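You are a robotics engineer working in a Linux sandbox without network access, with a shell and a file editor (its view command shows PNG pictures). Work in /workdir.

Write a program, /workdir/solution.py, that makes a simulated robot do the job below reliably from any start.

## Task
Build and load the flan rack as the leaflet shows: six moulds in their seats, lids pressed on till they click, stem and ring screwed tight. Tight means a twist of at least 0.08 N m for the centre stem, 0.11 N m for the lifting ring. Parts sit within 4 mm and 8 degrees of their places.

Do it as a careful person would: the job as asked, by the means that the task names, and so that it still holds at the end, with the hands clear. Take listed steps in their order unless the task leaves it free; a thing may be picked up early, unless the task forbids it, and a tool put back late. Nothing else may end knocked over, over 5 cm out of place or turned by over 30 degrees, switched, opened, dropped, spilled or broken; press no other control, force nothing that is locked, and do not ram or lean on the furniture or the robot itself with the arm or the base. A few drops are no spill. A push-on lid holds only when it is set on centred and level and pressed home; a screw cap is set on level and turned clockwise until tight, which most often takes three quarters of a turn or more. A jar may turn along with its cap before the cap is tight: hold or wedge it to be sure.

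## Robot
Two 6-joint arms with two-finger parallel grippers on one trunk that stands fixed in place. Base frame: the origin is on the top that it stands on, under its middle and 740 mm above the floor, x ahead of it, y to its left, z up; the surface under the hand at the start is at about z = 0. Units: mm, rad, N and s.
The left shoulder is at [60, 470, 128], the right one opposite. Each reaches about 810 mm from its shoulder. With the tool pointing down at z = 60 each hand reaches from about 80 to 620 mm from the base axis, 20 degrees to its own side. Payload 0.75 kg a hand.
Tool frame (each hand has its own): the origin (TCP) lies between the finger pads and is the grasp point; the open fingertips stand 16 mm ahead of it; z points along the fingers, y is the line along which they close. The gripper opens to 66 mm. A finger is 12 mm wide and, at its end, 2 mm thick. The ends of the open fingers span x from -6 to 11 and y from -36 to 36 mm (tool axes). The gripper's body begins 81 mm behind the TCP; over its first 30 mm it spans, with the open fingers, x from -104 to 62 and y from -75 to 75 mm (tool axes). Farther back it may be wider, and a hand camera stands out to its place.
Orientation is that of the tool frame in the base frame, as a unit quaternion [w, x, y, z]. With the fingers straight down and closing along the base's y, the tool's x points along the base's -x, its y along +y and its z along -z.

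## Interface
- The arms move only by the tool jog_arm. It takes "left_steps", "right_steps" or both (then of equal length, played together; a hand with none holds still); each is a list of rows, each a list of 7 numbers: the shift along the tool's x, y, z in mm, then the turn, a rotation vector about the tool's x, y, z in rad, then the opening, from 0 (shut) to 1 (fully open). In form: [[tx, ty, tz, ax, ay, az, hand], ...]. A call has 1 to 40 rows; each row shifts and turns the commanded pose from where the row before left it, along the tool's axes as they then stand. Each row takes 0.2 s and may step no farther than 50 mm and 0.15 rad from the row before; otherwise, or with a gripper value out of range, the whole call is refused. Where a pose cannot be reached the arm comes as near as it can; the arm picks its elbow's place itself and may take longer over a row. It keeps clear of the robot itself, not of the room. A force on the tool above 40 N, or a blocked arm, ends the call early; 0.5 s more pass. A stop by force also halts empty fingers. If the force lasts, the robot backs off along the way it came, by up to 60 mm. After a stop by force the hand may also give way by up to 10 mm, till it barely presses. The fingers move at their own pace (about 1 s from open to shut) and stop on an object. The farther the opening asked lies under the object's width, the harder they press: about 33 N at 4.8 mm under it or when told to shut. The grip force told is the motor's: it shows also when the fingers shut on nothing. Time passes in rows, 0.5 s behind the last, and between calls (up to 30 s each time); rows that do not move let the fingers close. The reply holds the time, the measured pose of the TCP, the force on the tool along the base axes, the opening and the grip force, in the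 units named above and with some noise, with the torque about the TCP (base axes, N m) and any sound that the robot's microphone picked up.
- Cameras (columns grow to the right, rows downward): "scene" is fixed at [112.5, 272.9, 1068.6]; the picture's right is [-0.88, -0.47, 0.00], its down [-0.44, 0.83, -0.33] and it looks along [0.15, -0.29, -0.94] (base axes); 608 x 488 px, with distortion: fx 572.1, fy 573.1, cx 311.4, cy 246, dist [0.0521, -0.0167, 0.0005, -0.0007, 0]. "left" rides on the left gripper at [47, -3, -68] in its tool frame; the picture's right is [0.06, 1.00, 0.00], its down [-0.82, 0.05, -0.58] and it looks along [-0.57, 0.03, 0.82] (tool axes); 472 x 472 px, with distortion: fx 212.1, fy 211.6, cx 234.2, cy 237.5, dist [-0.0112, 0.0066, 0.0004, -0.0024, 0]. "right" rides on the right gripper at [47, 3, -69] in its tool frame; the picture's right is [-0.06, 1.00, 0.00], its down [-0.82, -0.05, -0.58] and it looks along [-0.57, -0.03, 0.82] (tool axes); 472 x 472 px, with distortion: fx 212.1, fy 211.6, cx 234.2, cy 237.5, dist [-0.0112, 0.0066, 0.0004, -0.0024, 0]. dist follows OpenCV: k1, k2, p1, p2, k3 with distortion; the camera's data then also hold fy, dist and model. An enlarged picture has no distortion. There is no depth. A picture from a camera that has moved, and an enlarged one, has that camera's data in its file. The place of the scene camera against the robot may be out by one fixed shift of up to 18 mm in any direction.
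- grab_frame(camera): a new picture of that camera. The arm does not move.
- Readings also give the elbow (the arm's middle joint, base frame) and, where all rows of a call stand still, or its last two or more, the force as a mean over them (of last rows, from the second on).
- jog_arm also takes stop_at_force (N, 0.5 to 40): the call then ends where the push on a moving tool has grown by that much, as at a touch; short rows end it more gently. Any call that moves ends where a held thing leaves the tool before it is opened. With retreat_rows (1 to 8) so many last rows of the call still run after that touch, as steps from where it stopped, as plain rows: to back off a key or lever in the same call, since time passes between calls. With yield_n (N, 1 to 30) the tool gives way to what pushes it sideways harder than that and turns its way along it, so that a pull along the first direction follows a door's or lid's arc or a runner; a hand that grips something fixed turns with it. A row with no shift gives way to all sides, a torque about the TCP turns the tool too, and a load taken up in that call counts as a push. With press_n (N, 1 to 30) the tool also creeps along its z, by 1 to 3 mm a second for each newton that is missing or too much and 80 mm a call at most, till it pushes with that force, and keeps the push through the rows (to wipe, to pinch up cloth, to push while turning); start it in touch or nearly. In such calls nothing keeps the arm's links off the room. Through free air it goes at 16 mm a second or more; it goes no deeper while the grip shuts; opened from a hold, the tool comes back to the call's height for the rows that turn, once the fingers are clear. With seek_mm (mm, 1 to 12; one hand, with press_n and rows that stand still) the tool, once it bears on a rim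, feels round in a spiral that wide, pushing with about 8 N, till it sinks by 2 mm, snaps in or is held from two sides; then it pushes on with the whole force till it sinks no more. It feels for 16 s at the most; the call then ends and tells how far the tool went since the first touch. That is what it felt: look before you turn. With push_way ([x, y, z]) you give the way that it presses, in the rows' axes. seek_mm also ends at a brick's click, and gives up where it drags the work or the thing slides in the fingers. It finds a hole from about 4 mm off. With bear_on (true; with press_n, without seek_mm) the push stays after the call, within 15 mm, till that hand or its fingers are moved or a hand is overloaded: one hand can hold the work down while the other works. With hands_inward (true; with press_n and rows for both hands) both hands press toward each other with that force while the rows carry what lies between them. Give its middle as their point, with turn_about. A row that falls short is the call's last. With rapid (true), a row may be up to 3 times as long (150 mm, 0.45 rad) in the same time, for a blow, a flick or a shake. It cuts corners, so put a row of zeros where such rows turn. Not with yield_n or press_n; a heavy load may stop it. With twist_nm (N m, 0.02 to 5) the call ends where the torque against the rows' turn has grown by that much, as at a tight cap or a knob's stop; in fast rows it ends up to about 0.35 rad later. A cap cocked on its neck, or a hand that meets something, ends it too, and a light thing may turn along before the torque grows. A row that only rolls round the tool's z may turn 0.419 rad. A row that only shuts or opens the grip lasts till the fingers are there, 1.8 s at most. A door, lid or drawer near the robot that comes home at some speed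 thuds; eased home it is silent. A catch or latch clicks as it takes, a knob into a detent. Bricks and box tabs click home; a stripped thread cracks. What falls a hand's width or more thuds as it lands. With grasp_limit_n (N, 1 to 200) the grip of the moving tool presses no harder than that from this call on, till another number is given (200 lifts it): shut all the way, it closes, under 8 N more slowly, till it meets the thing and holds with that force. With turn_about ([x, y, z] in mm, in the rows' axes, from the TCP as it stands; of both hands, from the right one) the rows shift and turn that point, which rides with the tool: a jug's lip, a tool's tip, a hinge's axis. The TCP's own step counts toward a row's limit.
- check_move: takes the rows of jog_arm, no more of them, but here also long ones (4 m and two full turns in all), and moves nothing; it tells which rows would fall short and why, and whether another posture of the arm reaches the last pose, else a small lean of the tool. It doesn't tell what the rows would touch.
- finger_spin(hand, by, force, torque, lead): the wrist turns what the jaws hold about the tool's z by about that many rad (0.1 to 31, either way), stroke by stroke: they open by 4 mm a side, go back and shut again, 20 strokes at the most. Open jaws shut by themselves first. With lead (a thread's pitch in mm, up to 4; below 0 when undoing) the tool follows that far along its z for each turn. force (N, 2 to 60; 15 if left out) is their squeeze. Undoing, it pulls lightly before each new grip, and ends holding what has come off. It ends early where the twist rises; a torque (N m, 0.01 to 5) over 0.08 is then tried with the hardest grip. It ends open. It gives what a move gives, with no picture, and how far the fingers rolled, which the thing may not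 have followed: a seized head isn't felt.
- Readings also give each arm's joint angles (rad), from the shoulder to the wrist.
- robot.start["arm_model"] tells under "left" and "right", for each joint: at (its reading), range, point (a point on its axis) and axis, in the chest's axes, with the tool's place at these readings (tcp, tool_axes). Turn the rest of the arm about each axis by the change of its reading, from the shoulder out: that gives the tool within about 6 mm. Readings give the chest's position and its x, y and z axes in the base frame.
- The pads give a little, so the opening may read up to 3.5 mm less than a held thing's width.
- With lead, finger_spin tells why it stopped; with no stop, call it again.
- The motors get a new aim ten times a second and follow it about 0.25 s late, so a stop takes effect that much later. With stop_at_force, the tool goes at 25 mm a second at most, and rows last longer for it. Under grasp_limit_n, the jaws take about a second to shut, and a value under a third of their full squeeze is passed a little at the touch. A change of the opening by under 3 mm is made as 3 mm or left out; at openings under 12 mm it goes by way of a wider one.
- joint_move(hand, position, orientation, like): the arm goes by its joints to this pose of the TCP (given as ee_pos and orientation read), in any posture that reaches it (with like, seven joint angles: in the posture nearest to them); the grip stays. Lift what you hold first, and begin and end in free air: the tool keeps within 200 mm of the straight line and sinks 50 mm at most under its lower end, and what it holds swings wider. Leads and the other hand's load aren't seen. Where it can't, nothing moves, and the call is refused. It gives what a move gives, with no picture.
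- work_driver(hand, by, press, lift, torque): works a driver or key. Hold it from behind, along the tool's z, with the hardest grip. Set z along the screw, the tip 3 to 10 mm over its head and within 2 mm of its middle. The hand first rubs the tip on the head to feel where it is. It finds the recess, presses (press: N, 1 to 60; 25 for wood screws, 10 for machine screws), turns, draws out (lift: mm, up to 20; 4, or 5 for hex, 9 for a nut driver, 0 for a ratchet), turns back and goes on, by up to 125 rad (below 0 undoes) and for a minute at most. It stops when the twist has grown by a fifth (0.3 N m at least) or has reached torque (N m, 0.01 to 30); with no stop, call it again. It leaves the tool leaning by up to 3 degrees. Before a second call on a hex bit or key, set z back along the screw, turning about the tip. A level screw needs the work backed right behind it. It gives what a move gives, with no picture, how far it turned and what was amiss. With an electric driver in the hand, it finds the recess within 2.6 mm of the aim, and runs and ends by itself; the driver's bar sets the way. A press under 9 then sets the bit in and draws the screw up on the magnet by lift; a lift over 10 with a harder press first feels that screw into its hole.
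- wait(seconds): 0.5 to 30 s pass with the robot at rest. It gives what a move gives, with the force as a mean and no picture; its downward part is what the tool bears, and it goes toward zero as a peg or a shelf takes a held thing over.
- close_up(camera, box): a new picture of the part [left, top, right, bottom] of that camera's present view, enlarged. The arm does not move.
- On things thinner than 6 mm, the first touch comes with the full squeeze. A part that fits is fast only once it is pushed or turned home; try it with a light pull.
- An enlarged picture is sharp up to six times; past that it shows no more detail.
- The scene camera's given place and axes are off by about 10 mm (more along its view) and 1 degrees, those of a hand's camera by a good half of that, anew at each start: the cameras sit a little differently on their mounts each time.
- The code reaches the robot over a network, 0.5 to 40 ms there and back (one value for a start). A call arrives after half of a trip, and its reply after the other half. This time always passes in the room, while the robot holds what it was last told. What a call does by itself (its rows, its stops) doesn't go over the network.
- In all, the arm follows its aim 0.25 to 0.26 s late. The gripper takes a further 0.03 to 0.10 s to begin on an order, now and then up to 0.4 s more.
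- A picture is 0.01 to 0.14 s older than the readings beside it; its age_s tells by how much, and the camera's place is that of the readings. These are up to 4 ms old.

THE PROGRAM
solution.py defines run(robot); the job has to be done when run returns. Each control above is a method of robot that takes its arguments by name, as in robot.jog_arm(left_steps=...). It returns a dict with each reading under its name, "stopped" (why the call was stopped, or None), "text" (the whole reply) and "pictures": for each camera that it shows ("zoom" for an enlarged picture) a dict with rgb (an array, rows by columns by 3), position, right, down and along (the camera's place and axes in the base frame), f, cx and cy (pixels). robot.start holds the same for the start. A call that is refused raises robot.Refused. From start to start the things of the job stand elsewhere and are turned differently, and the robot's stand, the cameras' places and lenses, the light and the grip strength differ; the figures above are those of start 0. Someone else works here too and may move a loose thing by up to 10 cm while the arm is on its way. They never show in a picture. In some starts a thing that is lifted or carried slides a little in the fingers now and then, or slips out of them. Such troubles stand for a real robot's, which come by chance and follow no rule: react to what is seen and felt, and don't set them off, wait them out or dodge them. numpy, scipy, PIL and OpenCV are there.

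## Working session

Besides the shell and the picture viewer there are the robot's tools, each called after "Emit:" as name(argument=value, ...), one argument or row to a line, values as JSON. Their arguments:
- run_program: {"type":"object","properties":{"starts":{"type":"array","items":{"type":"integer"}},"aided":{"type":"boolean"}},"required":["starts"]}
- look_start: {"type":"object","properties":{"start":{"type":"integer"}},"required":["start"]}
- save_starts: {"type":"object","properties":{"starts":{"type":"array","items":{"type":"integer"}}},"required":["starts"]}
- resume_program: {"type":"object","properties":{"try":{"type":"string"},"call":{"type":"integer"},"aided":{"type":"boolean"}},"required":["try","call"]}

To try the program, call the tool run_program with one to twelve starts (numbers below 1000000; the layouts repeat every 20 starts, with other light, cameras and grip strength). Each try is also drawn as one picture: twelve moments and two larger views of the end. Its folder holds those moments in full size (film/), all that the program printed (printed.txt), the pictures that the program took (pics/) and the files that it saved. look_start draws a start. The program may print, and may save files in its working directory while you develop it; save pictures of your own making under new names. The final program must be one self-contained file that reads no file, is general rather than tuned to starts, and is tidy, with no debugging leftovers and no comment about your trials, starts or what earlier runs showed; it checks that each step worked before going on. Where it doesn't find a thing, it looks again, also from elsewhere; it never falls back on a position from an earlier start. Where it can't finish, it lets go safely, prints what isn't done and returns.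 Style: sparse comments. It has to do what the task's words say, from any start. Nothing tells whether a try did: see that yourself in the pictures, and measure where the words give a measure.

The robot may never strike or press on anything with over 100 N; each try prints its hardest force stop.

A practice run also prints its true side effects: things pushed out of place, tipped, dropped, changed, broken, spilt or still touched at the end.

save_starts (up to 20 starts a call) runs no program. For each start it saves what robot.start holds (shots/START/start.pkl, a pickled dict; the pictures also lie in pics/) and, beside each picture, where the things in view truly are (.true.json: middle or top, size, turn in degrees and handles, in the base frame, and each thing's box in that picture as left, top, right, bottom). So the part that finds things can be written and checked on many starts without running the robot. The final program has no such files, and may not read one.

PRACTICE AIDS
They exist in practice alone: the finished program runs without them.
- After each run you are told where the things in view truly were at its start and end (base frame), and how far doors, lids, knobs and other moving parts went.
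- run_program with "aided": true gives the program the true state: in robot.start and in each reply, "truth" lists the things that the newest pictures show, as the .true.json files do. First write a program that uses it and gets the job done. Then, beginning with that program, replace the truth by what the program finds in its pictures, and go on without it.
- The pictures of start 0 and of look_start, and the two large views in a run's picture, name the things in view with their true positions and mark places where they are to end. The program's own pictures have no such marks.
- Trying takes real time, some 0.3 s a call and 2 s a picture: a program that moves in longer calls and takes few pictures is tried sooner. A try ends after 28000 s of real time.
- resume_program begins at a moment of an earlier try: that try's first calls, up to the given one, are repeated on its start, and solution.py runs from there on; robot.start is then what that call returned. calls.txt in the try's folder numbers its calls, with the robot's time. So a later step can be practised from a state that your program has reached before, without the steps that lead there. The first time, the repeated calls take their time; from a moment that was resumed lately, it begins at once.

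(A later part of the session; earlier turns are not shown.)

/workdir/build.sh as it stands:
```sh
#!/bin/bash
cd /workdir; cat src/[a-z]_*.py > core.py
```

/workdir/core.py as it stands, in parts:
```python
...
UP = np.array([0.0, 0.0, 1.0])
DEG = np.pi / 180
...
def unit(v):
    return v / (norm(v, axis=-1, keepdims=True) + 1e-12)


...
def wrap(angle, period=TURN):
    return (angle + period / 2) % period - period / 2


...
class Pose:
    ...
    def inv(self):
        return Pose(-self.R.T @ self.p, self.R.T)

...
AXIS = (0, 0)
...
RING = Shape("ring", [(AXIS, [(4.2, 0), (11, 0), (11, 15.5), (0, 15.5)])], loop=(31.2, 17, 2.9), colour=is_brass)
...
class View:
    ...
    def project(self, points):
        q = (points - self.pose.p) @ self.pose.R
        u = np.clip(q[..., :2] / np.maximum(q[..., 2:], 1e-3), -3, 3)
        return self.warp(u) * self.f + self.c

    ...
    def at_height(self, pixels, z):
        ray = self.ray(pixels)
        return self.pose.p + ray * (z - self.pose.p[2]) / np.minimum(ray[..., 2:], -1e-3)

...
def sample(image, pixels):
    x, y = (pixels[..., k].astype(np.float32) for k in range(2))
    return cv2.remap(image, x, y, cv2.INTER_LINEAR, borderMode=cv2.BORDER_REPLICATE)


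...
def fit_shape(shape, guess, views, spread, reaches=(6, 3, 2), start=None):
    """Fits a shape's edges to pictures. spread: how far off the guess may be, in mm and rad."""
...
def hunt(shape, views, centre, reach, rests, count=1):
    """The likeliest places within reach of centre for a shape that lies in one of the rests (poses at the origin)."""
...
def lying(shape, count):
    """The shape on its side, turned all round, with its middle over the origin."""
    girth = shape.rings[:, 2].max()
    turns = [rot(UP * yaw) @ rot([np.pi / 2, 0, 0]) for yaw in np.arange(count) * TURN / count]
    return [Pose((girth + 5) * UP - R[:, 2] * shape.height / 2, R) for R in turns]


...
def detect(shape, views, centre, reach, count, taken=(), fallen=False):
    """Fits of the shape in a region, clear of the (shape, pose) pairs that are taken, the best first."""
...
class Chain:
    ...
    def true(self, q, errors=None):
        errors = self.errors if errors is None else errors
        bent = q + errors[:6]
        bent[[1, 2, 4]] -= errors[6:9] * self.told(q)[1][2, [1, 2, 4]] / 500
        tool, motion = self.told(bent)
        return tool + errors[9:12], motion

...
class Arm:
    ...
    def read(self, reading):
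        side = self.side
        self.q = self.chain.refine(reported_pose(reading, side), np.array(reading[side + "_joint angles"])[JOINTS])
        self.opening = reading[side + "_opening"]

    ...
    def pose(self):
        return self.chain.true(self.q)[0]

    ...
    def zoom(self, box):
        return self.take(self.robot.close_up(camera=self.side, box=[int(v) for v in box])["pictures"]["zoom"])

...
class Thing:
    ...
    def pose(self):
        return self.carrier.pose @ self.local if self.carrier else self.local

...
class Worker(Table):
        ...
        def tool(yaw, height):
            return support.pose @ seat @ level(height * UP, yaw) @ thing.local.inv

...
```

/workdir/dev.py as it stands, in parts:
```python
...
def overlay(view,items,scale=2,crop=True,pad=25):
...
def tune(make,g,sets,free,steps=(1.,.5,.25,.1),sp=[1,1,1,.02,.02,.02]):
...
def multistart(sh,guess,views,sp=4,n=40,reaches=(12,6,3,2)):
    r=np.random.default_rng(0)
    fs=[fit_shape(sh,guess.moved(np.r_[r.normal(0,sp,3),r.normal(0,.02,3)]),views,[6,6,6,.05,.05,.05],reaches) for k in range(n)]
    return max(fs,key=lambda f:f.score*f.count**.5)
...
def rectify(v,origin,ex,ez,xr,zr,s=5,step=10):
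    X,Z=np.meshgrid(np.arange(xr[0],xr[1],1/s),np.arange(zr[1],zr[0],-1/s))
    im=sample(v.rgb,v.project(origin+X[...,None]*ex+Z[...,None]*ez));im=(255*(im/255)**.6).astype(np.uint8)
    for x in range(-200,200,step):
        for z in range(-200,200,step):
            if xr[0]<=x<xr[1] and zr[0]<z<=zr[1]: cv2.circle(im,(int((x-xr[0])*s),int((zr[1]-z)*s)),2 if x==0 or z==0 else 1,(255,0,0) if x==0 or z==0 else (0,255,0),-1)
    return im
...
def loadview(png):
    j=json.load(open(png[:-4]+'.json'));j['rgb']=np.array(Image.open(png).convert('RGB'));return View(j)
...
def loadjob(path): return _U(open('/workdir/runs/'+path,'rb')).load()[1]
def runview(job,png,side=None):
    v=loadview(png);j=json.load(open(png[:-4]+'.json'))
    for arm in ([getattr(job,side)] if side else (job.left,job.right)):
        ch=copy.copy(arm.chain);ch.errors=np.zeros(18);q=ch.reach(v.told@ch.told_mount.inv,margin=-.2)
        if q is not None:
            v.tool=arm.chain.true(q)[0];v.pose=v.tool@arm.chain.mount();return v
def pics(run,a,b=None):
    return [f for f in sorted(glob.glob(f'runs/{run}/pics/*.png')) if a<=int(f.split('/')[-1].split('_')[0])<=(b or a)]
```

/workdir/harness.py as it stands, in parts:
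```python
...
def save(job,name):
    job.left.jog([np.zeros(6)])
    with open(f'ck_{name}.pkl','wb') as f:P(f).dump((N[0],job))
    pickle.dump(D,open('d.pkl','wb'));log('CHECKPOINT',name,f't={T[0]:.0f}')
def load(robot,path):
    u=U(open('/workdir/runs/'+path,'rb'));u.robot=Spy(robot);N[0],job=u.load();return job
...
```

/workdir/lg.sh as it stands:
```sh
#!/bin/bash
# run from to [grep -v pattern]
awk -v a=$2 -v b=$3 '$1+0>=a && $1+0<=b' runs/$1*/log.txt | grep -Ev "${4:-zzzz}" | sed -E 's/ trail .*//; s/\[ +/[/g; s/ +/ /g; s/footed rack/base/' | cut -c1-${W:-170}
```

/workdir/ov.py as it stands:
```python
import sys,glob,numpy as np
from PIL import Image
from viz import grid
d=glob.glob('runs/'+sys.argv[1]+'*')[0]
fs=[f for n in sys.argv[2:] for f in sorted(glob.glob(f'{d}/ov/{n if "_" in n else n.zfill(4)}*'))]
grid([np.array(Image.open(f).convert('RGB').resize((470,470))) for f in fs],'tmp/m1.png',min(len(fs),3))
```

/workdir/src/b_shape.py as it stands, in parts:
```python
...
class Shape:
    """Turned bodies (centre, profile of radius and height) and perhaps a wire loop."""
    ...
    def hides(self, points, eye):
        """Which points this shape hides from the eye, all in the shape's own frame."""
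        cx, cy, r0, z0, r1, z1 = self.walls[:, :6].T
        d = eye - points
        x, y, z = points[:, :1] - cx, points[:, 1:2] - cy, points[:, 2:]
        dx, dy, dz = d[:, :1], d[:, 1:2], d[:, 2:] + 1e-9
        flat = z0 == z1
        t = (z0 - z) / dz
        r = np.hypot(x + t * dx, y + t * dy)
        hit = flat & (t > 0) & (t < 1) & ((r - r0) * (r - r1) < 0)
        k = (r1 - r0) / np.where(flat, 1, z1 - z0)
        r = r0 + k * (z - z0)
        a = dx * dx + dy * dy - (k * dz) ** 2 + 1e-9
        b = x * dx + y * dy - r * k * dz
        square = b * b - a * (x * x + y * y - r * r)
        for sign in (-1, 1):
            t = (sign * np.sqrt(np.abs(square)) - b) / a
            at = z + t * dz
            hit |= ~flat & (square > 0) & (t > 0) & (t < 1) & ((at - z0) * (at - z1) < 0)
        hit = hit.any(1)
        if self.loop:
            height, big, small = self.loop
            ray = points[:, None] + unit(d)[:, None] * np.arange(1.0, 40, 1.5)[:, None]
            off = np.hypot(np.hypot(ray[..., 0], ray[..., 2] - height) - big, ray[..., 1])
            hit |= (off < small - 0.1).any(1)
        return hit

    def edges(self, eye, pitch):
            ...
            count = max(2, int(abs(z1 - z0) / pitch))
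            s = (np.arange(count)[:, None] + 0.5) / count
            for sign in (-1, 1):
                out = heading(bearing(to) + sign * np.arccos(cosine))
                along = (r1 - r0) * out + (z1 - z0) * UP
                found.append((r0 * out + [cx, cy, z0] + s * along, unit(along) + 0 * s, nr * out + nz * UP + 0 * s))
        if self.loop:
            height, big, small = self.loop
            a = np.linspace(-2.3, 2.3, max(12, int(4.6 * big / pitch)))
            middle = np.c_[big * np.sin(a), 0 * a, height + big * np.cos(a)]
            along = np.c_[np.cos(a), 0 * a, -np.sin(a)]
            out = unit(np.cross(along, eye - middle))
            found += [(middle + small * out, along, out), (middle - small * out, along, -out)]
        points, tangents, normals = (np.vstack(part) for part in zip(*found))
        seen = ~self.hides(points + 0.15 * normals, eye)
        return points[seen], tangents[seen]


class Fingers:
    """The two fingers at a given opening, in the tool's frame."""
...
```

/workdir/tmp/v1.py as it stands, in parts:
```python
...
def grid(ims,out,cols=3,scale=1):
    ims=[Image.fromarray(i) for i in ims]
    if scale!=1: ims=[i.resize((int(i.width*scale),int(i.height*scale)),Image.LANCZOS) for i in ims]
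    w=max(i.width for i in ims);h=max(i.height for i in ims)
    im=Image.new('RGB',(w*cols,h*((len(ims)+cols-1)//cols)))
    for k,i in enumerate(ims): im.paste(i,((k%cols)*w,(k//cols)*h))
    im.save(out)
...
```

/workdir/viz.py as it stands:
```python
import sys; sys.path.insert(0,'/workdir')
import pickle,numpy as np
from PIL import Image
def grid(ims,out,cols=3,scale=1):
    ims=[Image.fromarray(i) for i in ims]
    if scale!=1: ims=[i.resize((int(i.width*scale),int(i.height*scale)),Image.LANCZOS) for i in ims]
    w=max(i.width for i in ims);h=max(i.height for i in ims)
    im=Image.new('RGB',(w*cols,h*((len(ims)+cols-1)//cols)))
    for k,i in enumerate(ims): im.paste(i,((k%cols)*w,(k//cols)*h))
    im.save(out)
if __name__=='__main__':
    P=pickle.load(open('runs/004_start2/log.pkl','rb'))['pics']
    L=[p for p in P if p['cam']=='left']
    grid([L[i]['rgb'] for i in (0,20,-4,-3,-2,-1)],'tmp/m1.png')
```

View /workdir/tmp/m1.png

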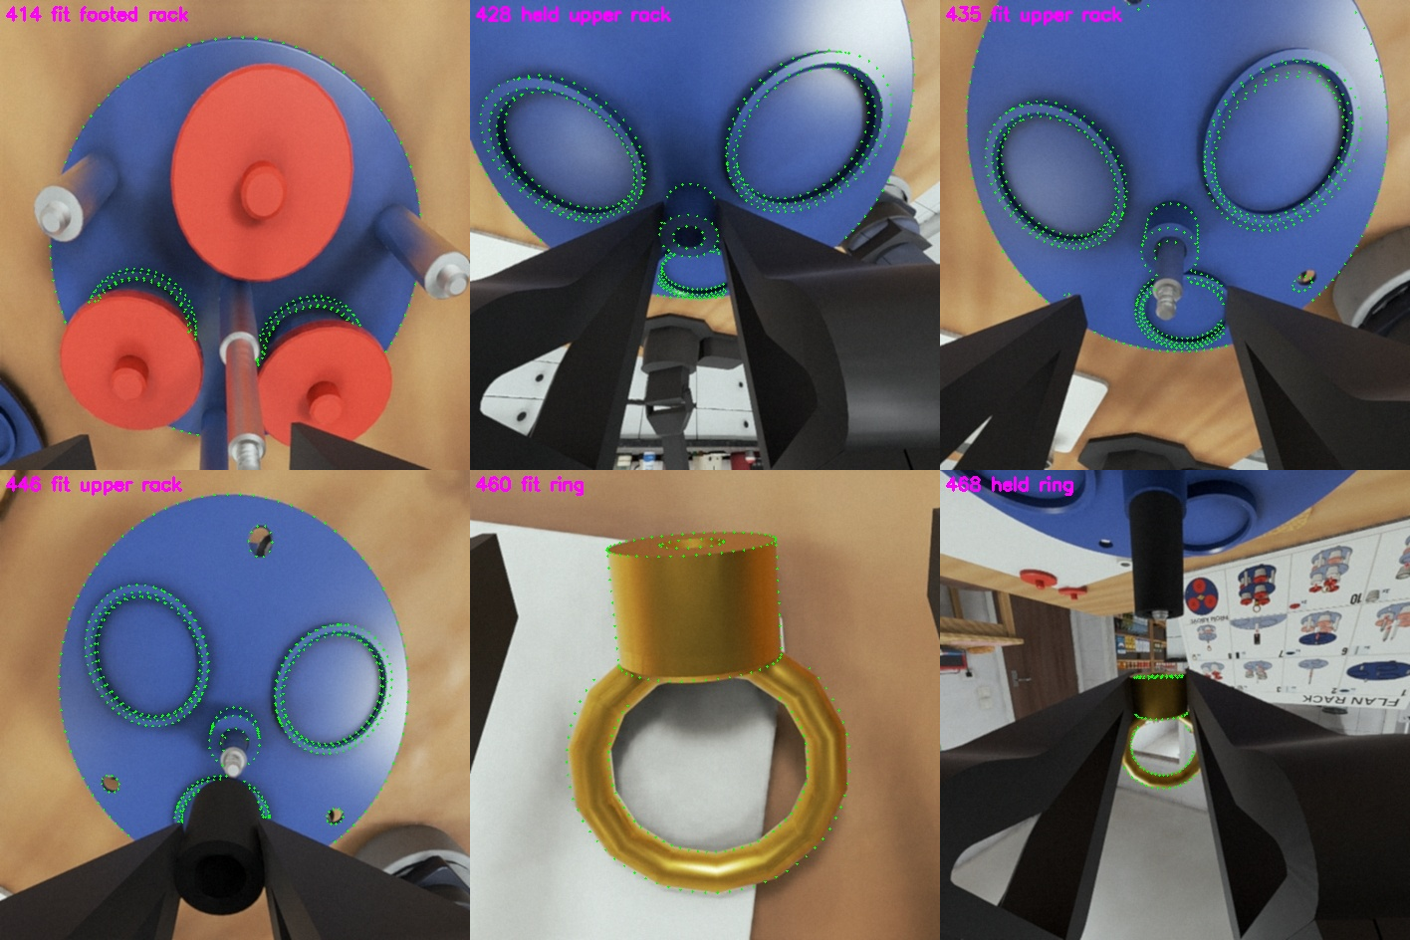

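```bash
cd /workdir; cat dev.py; ls runs/022_start5/pics | tail -24 | tr '\n' ' '; grep -n -E "^(45[6-9]|46[0-9])" runs/022_start5/calls.txt | cut -c1-100 | head -5
```

```text
import sys; sys.path.insert(0,'/workdir')
import pickle, json, glob
from core import *
from viz import grid
np.set_printoptions(precision=2,suppress=True,linewidth=200)
def overlay(view,items,scale=2,crop=True,pad=25):
    im=cv2.resize(view.rgb.astype(np.uint8),None,fx=scale,fy=scale,interpolation=cv2.INTER_CUBIC);allp=[]
    for sh,pose in items:
        px=outline(sh,pose,view,4)[1];allp.append(px)
        for q in px: cv2.circle(im,tuple(int(round(v)) for v in (q*scale+(scale-1)/2)),1,(0,255,0),-1)
    if crop and len(np.vstack(allp)):
        a=np.vstack(allp);lo=np.maximum(a.min(0)-pad,0)*scale;hi=(a.max(0)+pad)*scale
        im=im[int(lo[1]):int(hi[1]),int(lo[0]):int(hi[0])]
    return im
def tune(make,g,sets,free,steps=(1.,.5,.25,.1),sp=[1,1,1,.02,.02,.02]):
    g=dict(g)
    def ev(g,keep=False):
        sh=make(g);tot=0
        for s in sets:
            f=fit_shape(sh,s[1],s[0],sp,(2,2));tot+=f.score
            if keep:s[1]=f.pose
        return tot/len(sets)
    for st in steps:
        for k in free:
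            c=[(ev({**g,k:g[k]+d*st}),d) for d in(-2,-1,0,1,2)]
            g[k]=round(g[k]+max(c)[1]*st,2);sc=ev(g,True)
        print(round(sc,3),g)
    return g
def multistart(sh,guess,views,sp=4,n=40,reaches=(12,6,3,2)):
    r=np.random.default_rng(0)
    fs=[fit_shape(sh,guess.moved(np.r_[r.normal(0,sp,3),r.normal(0,.02,3)]),views,[6,6,6,.05,.05,.05],reaches) for k in range(n)]
    return max(fs,key=lambda f:f.score*f.count**.5)
def readq(ch,read,side,view=None):
    q=np.array(read[side+'_joint angles'])[JOINTS]
    return ch.refine(view.told@ch.told_mount.inv if view else reported_pose(read,side),q)
def trueview(C,sn,p):
    v=View(p);ch=C[sn,p['cam']];v.tool=ch.true(readq(ch,p['read'],p['cam'],v))[0];v.pose=v.tool@ch.mount();return v
def rectify(v,origin,ex,ez,xr,zr,s=5,step=10):
    X,Z=np.meshgrid(np.arange(xr[0],xr[1],1/s),np.arange(zr[1],zr[0],-1/s))
    im=sample(v.rgb,v.project(origin+X[...,None]*ex+Z[...,None]*ez));im=(255*(im/255)**.6).astype(np.uint8)
    for x in range(-200,200,step):
        for z in range(-200,200,step):
            if xr[0]<=x<xr[1] and zr[0]<z<=zr[1]: cv2.circle(im,(int((x-xr[0])*s),int((zr[1]-z)*s)),2 if x==0 or z==0 else 1,(255,0,0) if x==0 or z==0 else (0,255,0),-1)
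    return im
from PIL import Image
def loadview(png):
    j=json.load(open(png[:-4]+'.json'));j['rgb']=np.array(Image.open(png).convert('RGB'));return View(j)
def truth(sn):
    T=[]
    for f in glob.glob(f'shots/{sn%20}/pics/*.true.json'):
        for t in json.load(open(f))['things']:
            if all(norm(np.subtract(t['centre'],u['centre']))>3 for u in T):T.append(t)
    return T
def survey(f):
    S=pickle.load(open(f'runs/{f}/survey.pkl','rb'));V={'left':[],'right':[]}
    for h,v in S['views']: v.rgb=v.rgb.astype(np.float32);v.field=None;V[h].append(v)
    T=truth(int(f.split('start')[1]));off=S['rack'].p-[t for t in T if t['name'].startswith('footed')][0]['centre'];off[2]=0
    for t in T:t['p']=t['centre']+off
    return S,V,T
SURV=['007_start0','007_start1','008_start10','008_start18','008_start7','008_start5']
class _U(pickle.Unpickler):
    def persistent_load(s,k):
        import core
        return None if k=='robot' else getattr(core,k)
def loadjob(path): return _U(open('/workdir/runs/'+path,'rb')).load()[1]
def runview(job,png,side=None):
    v=loadview(png);j=json.load(open(png[:-4]+'.json'))
    for arm in ([getattr(job,side)] if side else (job.left,job.right)):
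        ch=copy.copy(arm.chain);ch.errors=np.zeros(18);q=ch.reach(v.told@ch.told_mount.inv,margin=-.2)
        if q is not None:
            v.tool=arm.chain.true(q)[0];v.pose=v.tool@arm.chain.mount();return v
def pics(run,a,b=None):
    return [f for f in sorted(glob.glob(f'runs/{run}/pics/*.png')) if a<=int(f.split('/')[-1].split('_')[0])<=(b or a)]
486_zoom.json 486_zoom.png 488_zoom.json 488_zoom.png 493_zoom.json 493_zoom.png 495_zoom.json 495_zoom.png 497_zoom.json 497_zoom.png 504_zoom.json 504_zoom.png 507_zoom.json 507_zoom.png 509_zoom.json 509_zoom.png 513_zoom.json 513_zoom.png 516_zoom.json 516_zoom.png 518_zoom.json 518_zoom.png 525_zoom.json 525_zoom.png 456:456 764.9 s jog_arm
457:457 771.2 s jog_arm
458:458 771.2 s close_up
459:459 773.8 s jog_arm
460:460 773.8 s close_up
```

```bash
cd /workdir; df -h . | tail -1; du -sh runs; cat > tmp/r5.py <<'E'
from dev import *
job=loadjob('022_start5/ck_sleeve.pkl')
ims=[]
for n in (507,509,513,516,518):
    f=pics('022_start5',n)[0]; ims.append(np.array(Image.open(f).convert('RGB').resize((470,470))))
for f in sorted(glob.glob('runs/022_start0/pics/*zoom.png'))[-1:]: ims.append(np.array(Image.open(f).convert('RGB').resize((470,470))))
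grid(ims,'tmp/m1.png',3)
E
python3 -m tmp.r5
```

```text
/dev/vda        252G  2.8G   79G   4% /
1.3G	runs
```

View /workdir/tmp/m1.png

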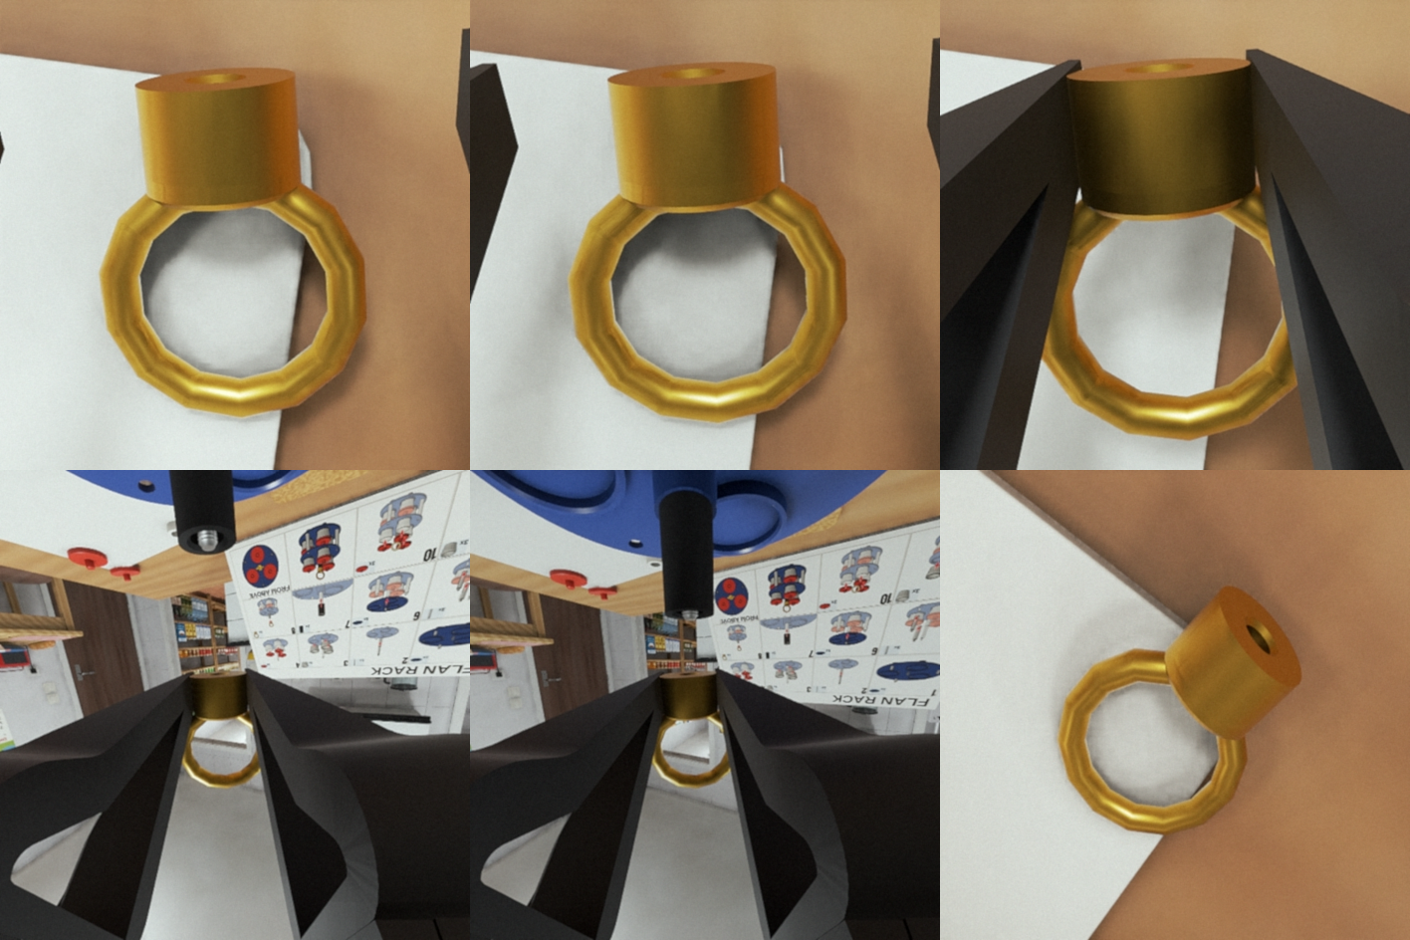

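```bash
cd /workdir; python3 - <<'E'
import re
s=open('src/b_shape.py').read()
old=s[s.index("            a = np.linspace(-2.3, 2.3, max(12"):s.index("            out = unit(np.cross(along, eye - middle))")]
new='''            a = np.linspace(-2.3, 2.3, max(12, int(4.6 * big / pitch)))
            facet = a - wrap(a - np.pi / 16, np.pi / 8)
            radius = big * np.cos(np.pi / 16) / np.cos(a - facet)
            middle = np.c_[radius * np.sin(a), 0 * a, height + radius * np.cos(a)]
            along = np.c_[np.cos(facet), 0 * a, -np.sin(facet)]
'''
s=s.replace(old,new).replace("hit |= (off < small - 0.1).any(1)","hit |= (off < small - 0.4).any(1)")
open('src/b_shape.py','w').write(s)
E
./build.sh; cat > tmp/r6.py <<'E'
from dev import *
job=loadjob('022_start5/ck_sleeve.pkl')
ring=[t for t in job.things if t.shape is RING][0]
def make(g): return Shape("ring", [(AXIS, [(g['h'], 0), (g['r'], 0), (g['r'], g['t']), (0, g['t'])])], loop=(g['c'], g['B'], g['s']), colour=lambda c:(c[..., 2] < 0.5 * c[..., 1]) & (c[..., 1] > 0.45 * c[..., 0]))
g=dict(h=4.2,r=11,t=15.5,c=31.2,B=17,s=3)
vs=[runview(job,pics('022_start5',n)[0],'right') for n in (507,509,513)]
f=multistart(make(g),ring.pose,vs[:2],2,12,(24,12,6,3,2));print(f.score,f.pose.p)
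v=vs[2];v.blockers=[(Fingers(21),v.tool)]
h=multistart(make(g),f.pose+(v.tool.p-np.array([200.6,-178,27.3])),[v],2,12,(24,12,6,3,2));print(h.score)
v0=loadview(sorted(glob.glob('runs/022_start0/pics/*zoom.png'))[-1])
k=detect(make(g),[v0],v0.at_height(np.array([[300.,300]]),15)[0],40,1) if 0 else None
gs=hunt(make(g),[v0],v0.at_height(v0.size[None]/2,15)[0],20,lying(make(g),24),3)
k=max([multistart(make(g),p,[v0],3,5,(24,12,6,3,2)) for p in gs],key=lambda f:f.score);print(k.score)
sets=[[vs[:2],f.pose],[[v],h.pose],[[v0],k.pose]]
g=tune(make,g,sets,['h','t','c','B','s','r'],steps=(.4,.2,.1,.1))
for s in sets:
    print(fit_shape(make(g),s[1],s[0],[1,1,1,.02,.02,.02],(2,2)).score)
print(v.tool.inv(sets[1][1](8*UP)))
grid([cv2.resize(overlay(s[0][0],[(make(g),s[1])],1,False),(470,470)) for s in sets],'tmp/m1.png',3)
E
python3 -m tmp.r6
```

```text
0.2595250441838291 [ 185.79 -181.27   21.68]
0.3686098215284903
0.22067569825195227
0.299 {'h': 4.2, 'r': 11.0, 't': 15.1, 'c': 31.2, 'B': 17.0, 's': 2.6}
0.338 {'h': 4.0, 'r': 11.0, 't': 15.1, 'c': 31.6, 'B': 17.0, 's': 2.8}
0.346 {'h': 4.2, 'r': 11.2, 't': 15.0, 'c': 31.7, 'B': 17.1, 's': 2.8}
0.349 {'h': 4.2, 'r': 11.1, 't': 15.0, 'c': 31.7, 'B': 17.1, 's': 2.8}
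0.31035258480392913
0.4475133610460246
0.2824907976475629
[1.38 0.1  9.22]
```

View /workdir/tmp/m1.png

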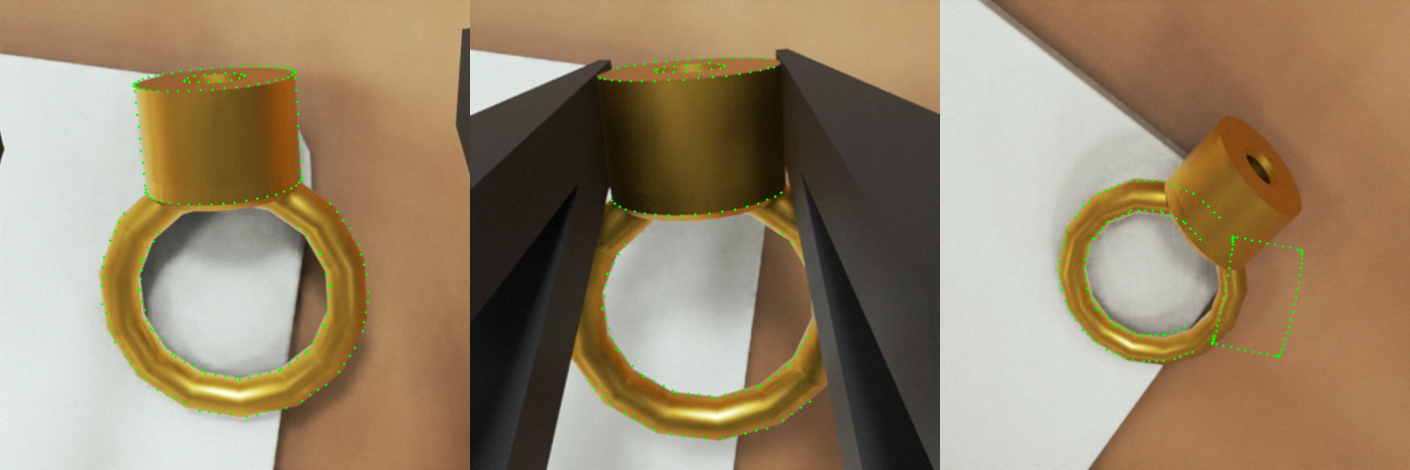

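```bash
cd /workdir; cat > tmp/r7.py <<'E'
from dev import *
job=loadjob('022_start5/ck_sleeve.pkl')
ring=[t for t in job.things if t.shape is RING][0]
vs=[runview(job,pics('022_start5',n)[0],'right') for n in (507,509,513)]
f=multistart(RING,ring.pose,vs[:2],2,12,(24,12,6,3,2));P=f.pose
v=vs[1]
# outer & inner contour radius vs angle in the loop plane
a=np.arange(-130,131,1)*DEG;r=np.arange(10,24,.05)
pts=P(np.stack([r*np.sin(a)[:,None],0*r*a[:,None],31.2+r*np.cos(a)[:,None]],-1))
c=sample(v.rgb,v.project(pts));m=(c[...,2]<.55*c[...,1])|((c[...,2]<.75*c[...,1])&(r>15.5)&(r<18.5))
lo=r[m.argmax(1)];hi=r[len(r)-1-m[:,::-1].argmax(1)]
print('mean',lo.mean(),hi.mean())
for n in (12,13,14,15,16,18,20):
    z=((hi-hi.mean()+lo-lo.mean())*np.exp(1j*n*a)).mean();print(n,round(abs(z),3),round(np.angle(z)/n/DEG,1))
Image.fromarray(rectify(v,P.p,P.R[:,0],P.R[:,2],(-25,25),(-3,55),12,5)).save('tmp/m1.png')
E
python3 -m tmp.r7
```

```text
mean 13.964750957854463 19.639272030651476
12 0.04 13.6
13 0.014 1.3
14 0.156 -0.6
15 0.098 -0.2
16 0.023 9.2
18 0.018 -0.9
20 0.005 8.1
```

View /workdir/tmp/m1.png

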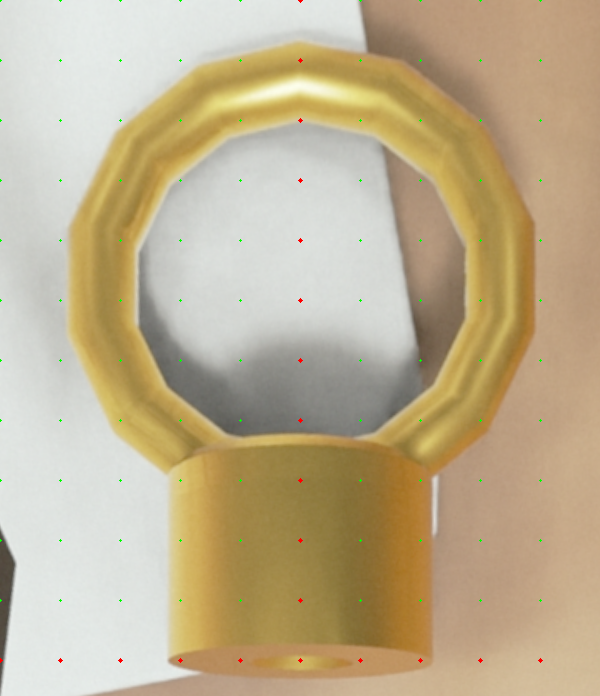

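```bash
cd /workdir; sed -i 's|facet = a - wrap(a - np.pi / 16, np.pi / 8)|facet = a - wrap(a - np.pi / 14, np.pi / 7)|; s|radius = big \* np.cos(np.pi / 16)|radius = big * np.cos(np.pi / 14)|' src/b_shape.py; ./build.sh
python3 - <<'E'
s=open('tmp/r6.py').read()
s=s.replace("(g['r'], g['t']), (0, g['t'])]","(g['r'], g['t']), (g['r2'], g['t2']), (0, g['t2'])]").replace("c=31.2,B=17,s=3)","c=31.3,B=17.1,s=2.85,r2=9.8,t2=16.8)")
s=s.replace("lying(make(g),24),3)","lying(make(g),24),8)").replace("sets,['h','t','c','B','s','r'],steps=(.4,.2,.1,.1)","sets[:2],['h','t','c','B','s','r','r2','t2'],steps=(.3,.2,.1)")
open('tmp/r6.py','w').write(s)
E
python3 -m tmp.r6
```

```text
0.30714311544560957 [ 185.81 -181.31   22.15]
0.4389243147053047
0.27367744962501783
0.417 {'h': 4.2, 'r': 11.0, 't': 14.9, 'c': 31.3, 'B': 17.1, 's': 2.85, 'r2': 9.2, 't2': 16.2}
0.418 {'h': 4.2, 'r': 11.0, 't': 14.9, 'c': 31.3, 'B': 17.1, 's': 2.85, 'r2': 9.2, 't2': 16.2}
0.428 {'h': 4.1, 'r': 10.9, 't': 14.9, 'c': 31.4, 'B': 17.1, 's': 2.75, 'r2': 9.1, 't2': 16.3}
0.39267106600479496
0.4610364238089438
0.285968194710836
[1.69 0.2  8.57]
```

```bash
cd /workdir; cat > tmp/k9.py <<'E'
from dev import *
D=pickle.load(open('runs/022_start5/d.pkl','rb'));job=loadjob('022_start5/ck_sleeve.pkl');ch=job.right.chain
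np.set_printoptions(precision=1,suppress=True,linewidth=200)
for s,a,q,f,t in D[-27:]:
    if s=='right': print(ch.true(q)[0].p,(q*1000).round(),((a-q)*1000).round(),f,ch.true(a)[0].p-ch.true(q)[0].p)
E
python3 -m tmp.k9 | sed -E 's/\. / /g; s/ +/ /g'
```

```text
[427 13.8 34.8] [ 928 844 897 11 1217 -96.] [ -3 -5 28 -12 -12 3.] [0.7, 3.5, 7.0] [ 0.9 -5.8 -5.6]
[426.2 13.7 34.9] [ 930 844 896 7 1221 -90.] [ -3 -7 34 -10 -20 -0.] [3.7, 4.9, 8.6] [ 0.7 -5.2 -6.1]
[426.3 13.4 33.8] [ 930 842 904 4 1213 -91.] [ -4 -5 26 -6 -12 1.] [1.9, 2.4, 5.6] [ 0.5 -5 -5 ]
[426 11.6 51 ] [ 930 841 846 2 1293 -92.] [ -3 -42 5 -9 -6 3.] [0.7, 0.5, -6.3] [ 4.2 0.2 23.3]
[217.5 4.8 193.1] [1223 406 1128 116 1509 -879.] [ 6 -28 5 3 3 6.] [3.8, 8.3, -1.0] [-4.3 -2.3 12.3]
[215.3 0.7 174.6] [1229 394 1206 108 1451 -874.] [ -3 -26 9 1 -5 -4.] [3.2, 9.6, -0.9] [ 0.5 -2.4 10 ]
[212.8 1.6 183.4] [1230 369 1219 119 1432 -889.] [ -4 -21 0 1 1 4.] [3.3, 9.4, -0.1] [ 1 -1.8 10 ]
[213 1.5 176.5] [1229 369 1243 119 1406 -890.] [ -3 -20 4 2 -2 2.] [2.6, 8.5, -1.1] [ 0.8 -1.7 8.5]
[214.7 1.5 124.6] [1224 375 1410 130 1207 -918.] [ 2 3 13 -2 -7 2.] [0.1, 0.5, 4.2] [-0.9 -1.8 -5.6]
[214.5 1.5 123 ] [1226 375 1415 127 1201 -918.] [ -5 -22 -3 4 6 1.] [0.7, 7.3, -3.5] [ 1.4 -0.9 11.6]
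[214.7 1.7 127.7] [1225 366 1415 128 1200 -919.] [ -4 -13 -2 3 6 3.] [1.7, 6.6, 0.5] [ 1.2 -1.1 7 ]
[218.6 -1.9 171.7] [1216 315 1347 122 1289 -908.] [ -6 -13 -13 -1 6 10.] [-0.7, 0.7, -3.9] [ 3.4 0.1 10.5]
[ 310.1 -178.1 94.6] [ 881 111 1888 -5 1105 -977.] [-1 6 10 -9 5 9.] [1.1, 0.5, 1.2] [-1.3 -4.5 -4.8]
[ 310.9 -180.7 78.8] [ 864 118 1937 17 1030 -997.] [ -2 7 6 -11 5 7.] [0.3, 1.4, 2.1] [-0.1 -4.2 -4.2]
[ 309.1 -183.9 44.6] [ 869 185 1974 3 960 -985.] [-6 7 5 -8 9 -0.] [-1.0, 1.0, 3.3] [-0.1 -5.3 -3.7]
[ 309.2 -184 44.1] [ 869 186 1975 3 959 -986.] [-5 6 4 -8 10 0.] [-0.2, 1.5, 4.9] [-0.2 -5.2 -3.2]
[ 310.5 -184.4 73.8] [ 863 140 1925 7 1062 -996.] [ 1 -14 -11 -14 8 14.] [-1.3, 0.2, -3.6] [3.3 0.6 8.1]
[214.4 4.7 225.9] [ 1280 521 821 -9 1804 -1132.] [ 4 1 6 -0 -5 -8.] [-2.4, -9.8, -4.2] [-1.8 0.8 -1.9]
[214.7 3.5 199.3] [ 1279 510 931 -10 1723 -1168.] [ -8 -25 21 4 -7 -8.] [2.4, 11.7, 3.0] [ 1.9 -4.5 5.9]
[213.1 0.6 201.4] [ 1274 465 998 7 1669 -1180.] [ -7 -20 11 1 -2 -7.] [3.2, 10.8, 2.7] [ 2 -3.7 6.7]
[213.2 0.4 195.2] [ 1275 460 1027 5 1643 -1180.] [ -7 -19 13 3 -4 -7.] [0.6, 6.8, 1.7] [ 1.8 -3.5 5.3]
[213.4 1.3 161.8] [ 1273 437 1176 9 1489 -1185.] [-5 0 11 -1 8 -4.] [1.7, 9.0, 2.7] [ 1.6 -4.4 -3.3]
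[213.4 1.4 160.5] [ 1273 434 1184 9 1479 -1184.] [ -7 -19 5 2 7 -8.] [3.4, 12.1, 0.4] [ 2 -3.9 7.6]
[213 -0.2 161.3] [ 1273 432 1185 8 1486 -1182.] [ -8 -17 5 4 -1 -10.] [1.4, 6.7, 0.2] [ 2.4 -2.2 6.8]
[212.8 -2.3 194.5] [ 1272 417 1099 9 1578 -1182.] [ -7 -10 -21 1 13 -5.] [-0.9, 0.6, -2.6] [ 3.1 -0.5 11.1]
```

```bash
cd /workdir; ./lg.sh 022_start1 70 105 'lower|travel|calib'; grep -A10 'survey right' runs/022_start1/log.txt | tr -s ' ' | tr '\n' ';'; echo; grep -h screwed runs/022_start[15]/log.txt | awk '{printf "%s ", $NF}'; echo; grep -h "twist_nm" runs/022_start5/log.txt | cut -c1-230; python3 ov.py 022_start1 83 87 292
```

```text
 83 refit lid False 0.21/266 [450.7 -457.9 13.4] t7.9 y-0 moved [-2.3 -2.2 2.7] [4.0 -0.9 -0.3]
 85 refit sleeve True 0.50/164 [296.3 -221.5 13.4] t87.6 y172 moved [-1.1 -0.1 2.2] [3.6 -0.6 -0.3]
 87 refit ring False 0.21/176 [68.9 -207.7 12.3] t83.0 y21 moved [0.3 -2.5 -1.1] [-0.6 -9.3 -0.2]
 104 refit ring True 0.43/171 [68.9 -208.0 13.1] t100.2 y2 moved [-0.1 -0.2 -2.5] [-3.2 2.5 -0.3]
 104 survey right 
 105 CHECKPOINT prepare t=137
 104 survey right ; upper rack [413.4 -20.2 9.4] t5.4 y-2 ; lid [ 329.3 -343.1 8.4] t0.9 y-0 ; lid [ 225.2 -422.3 9.9] t4.7 y-0 ; lid [ 319.4 -432.4 8.6] t1.1 y-0 ; lid [ 234.2 -333.6 7.4] t0.3 y-0 ; lid [ 457.1 -338.6 8.7] t1.0 y-0 ; stem [ 441.2 -272.8 6.6] t0.3 y0 ; sleeve [ 296.3 -221.5 13.4] t87.6 y172 ; lid [ 458.0 -458.5 6.7] t13.0 y-0 ; ring [ 68.9 -208.0 13.1] t100.2 y2;
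19.3] 18.5] 17.8] 16.4] 15.6] 15.4] 15.5] 20.5] 18.5] 18.0] 16.6] 16.2] 15.0] 
 147   > jog_arm {'twist_nm': 0.06} [203.4, -1.9, 88.5] [-0.8, -1.1, 2.7] [0.13, -0.05, 0.05] 12.6 
 157   > jog_arm {'twist_nm': 0.06} [203.1, -5.1, 85.5] [-0.3, -0.6, 8.6] [0.1, -0.01, 0.09] 12.6 
 166   > jog_arm {'twist_nm': 0.06} [203.1, -3.3, 87.9] [-1.0, -2.3, 5.2] [0.16, -0.13, 0.12] 12.6 
 175   > jog_arm {'twist_nm': 0.06} [203.1, -3.6, 85.7] [-0.7, -3.2, 7.2] [0.15, -0.03, 0.11] 12.6 
 184   > jog_arm {'twist_nm': 0.06} [203.5, -1.6, 86.0] [-0.3, 0.7, 0.3] [-0.12, 0.04, -0.17] 12.7 stopped in row 21 (right hand): the torque grew by the amount asked; the commanded pose is now the measured one
 194   > jog_arm {'twist_nm': 0.09} [201.5, -3.3, 86.0] [-0.8, -2.3, -1.9] [-0.03, -0.18, -0.13] 12.6 stopped in row 4 (right hand): the torque grew by the amount asked; the commanded pose is now the measured one
```

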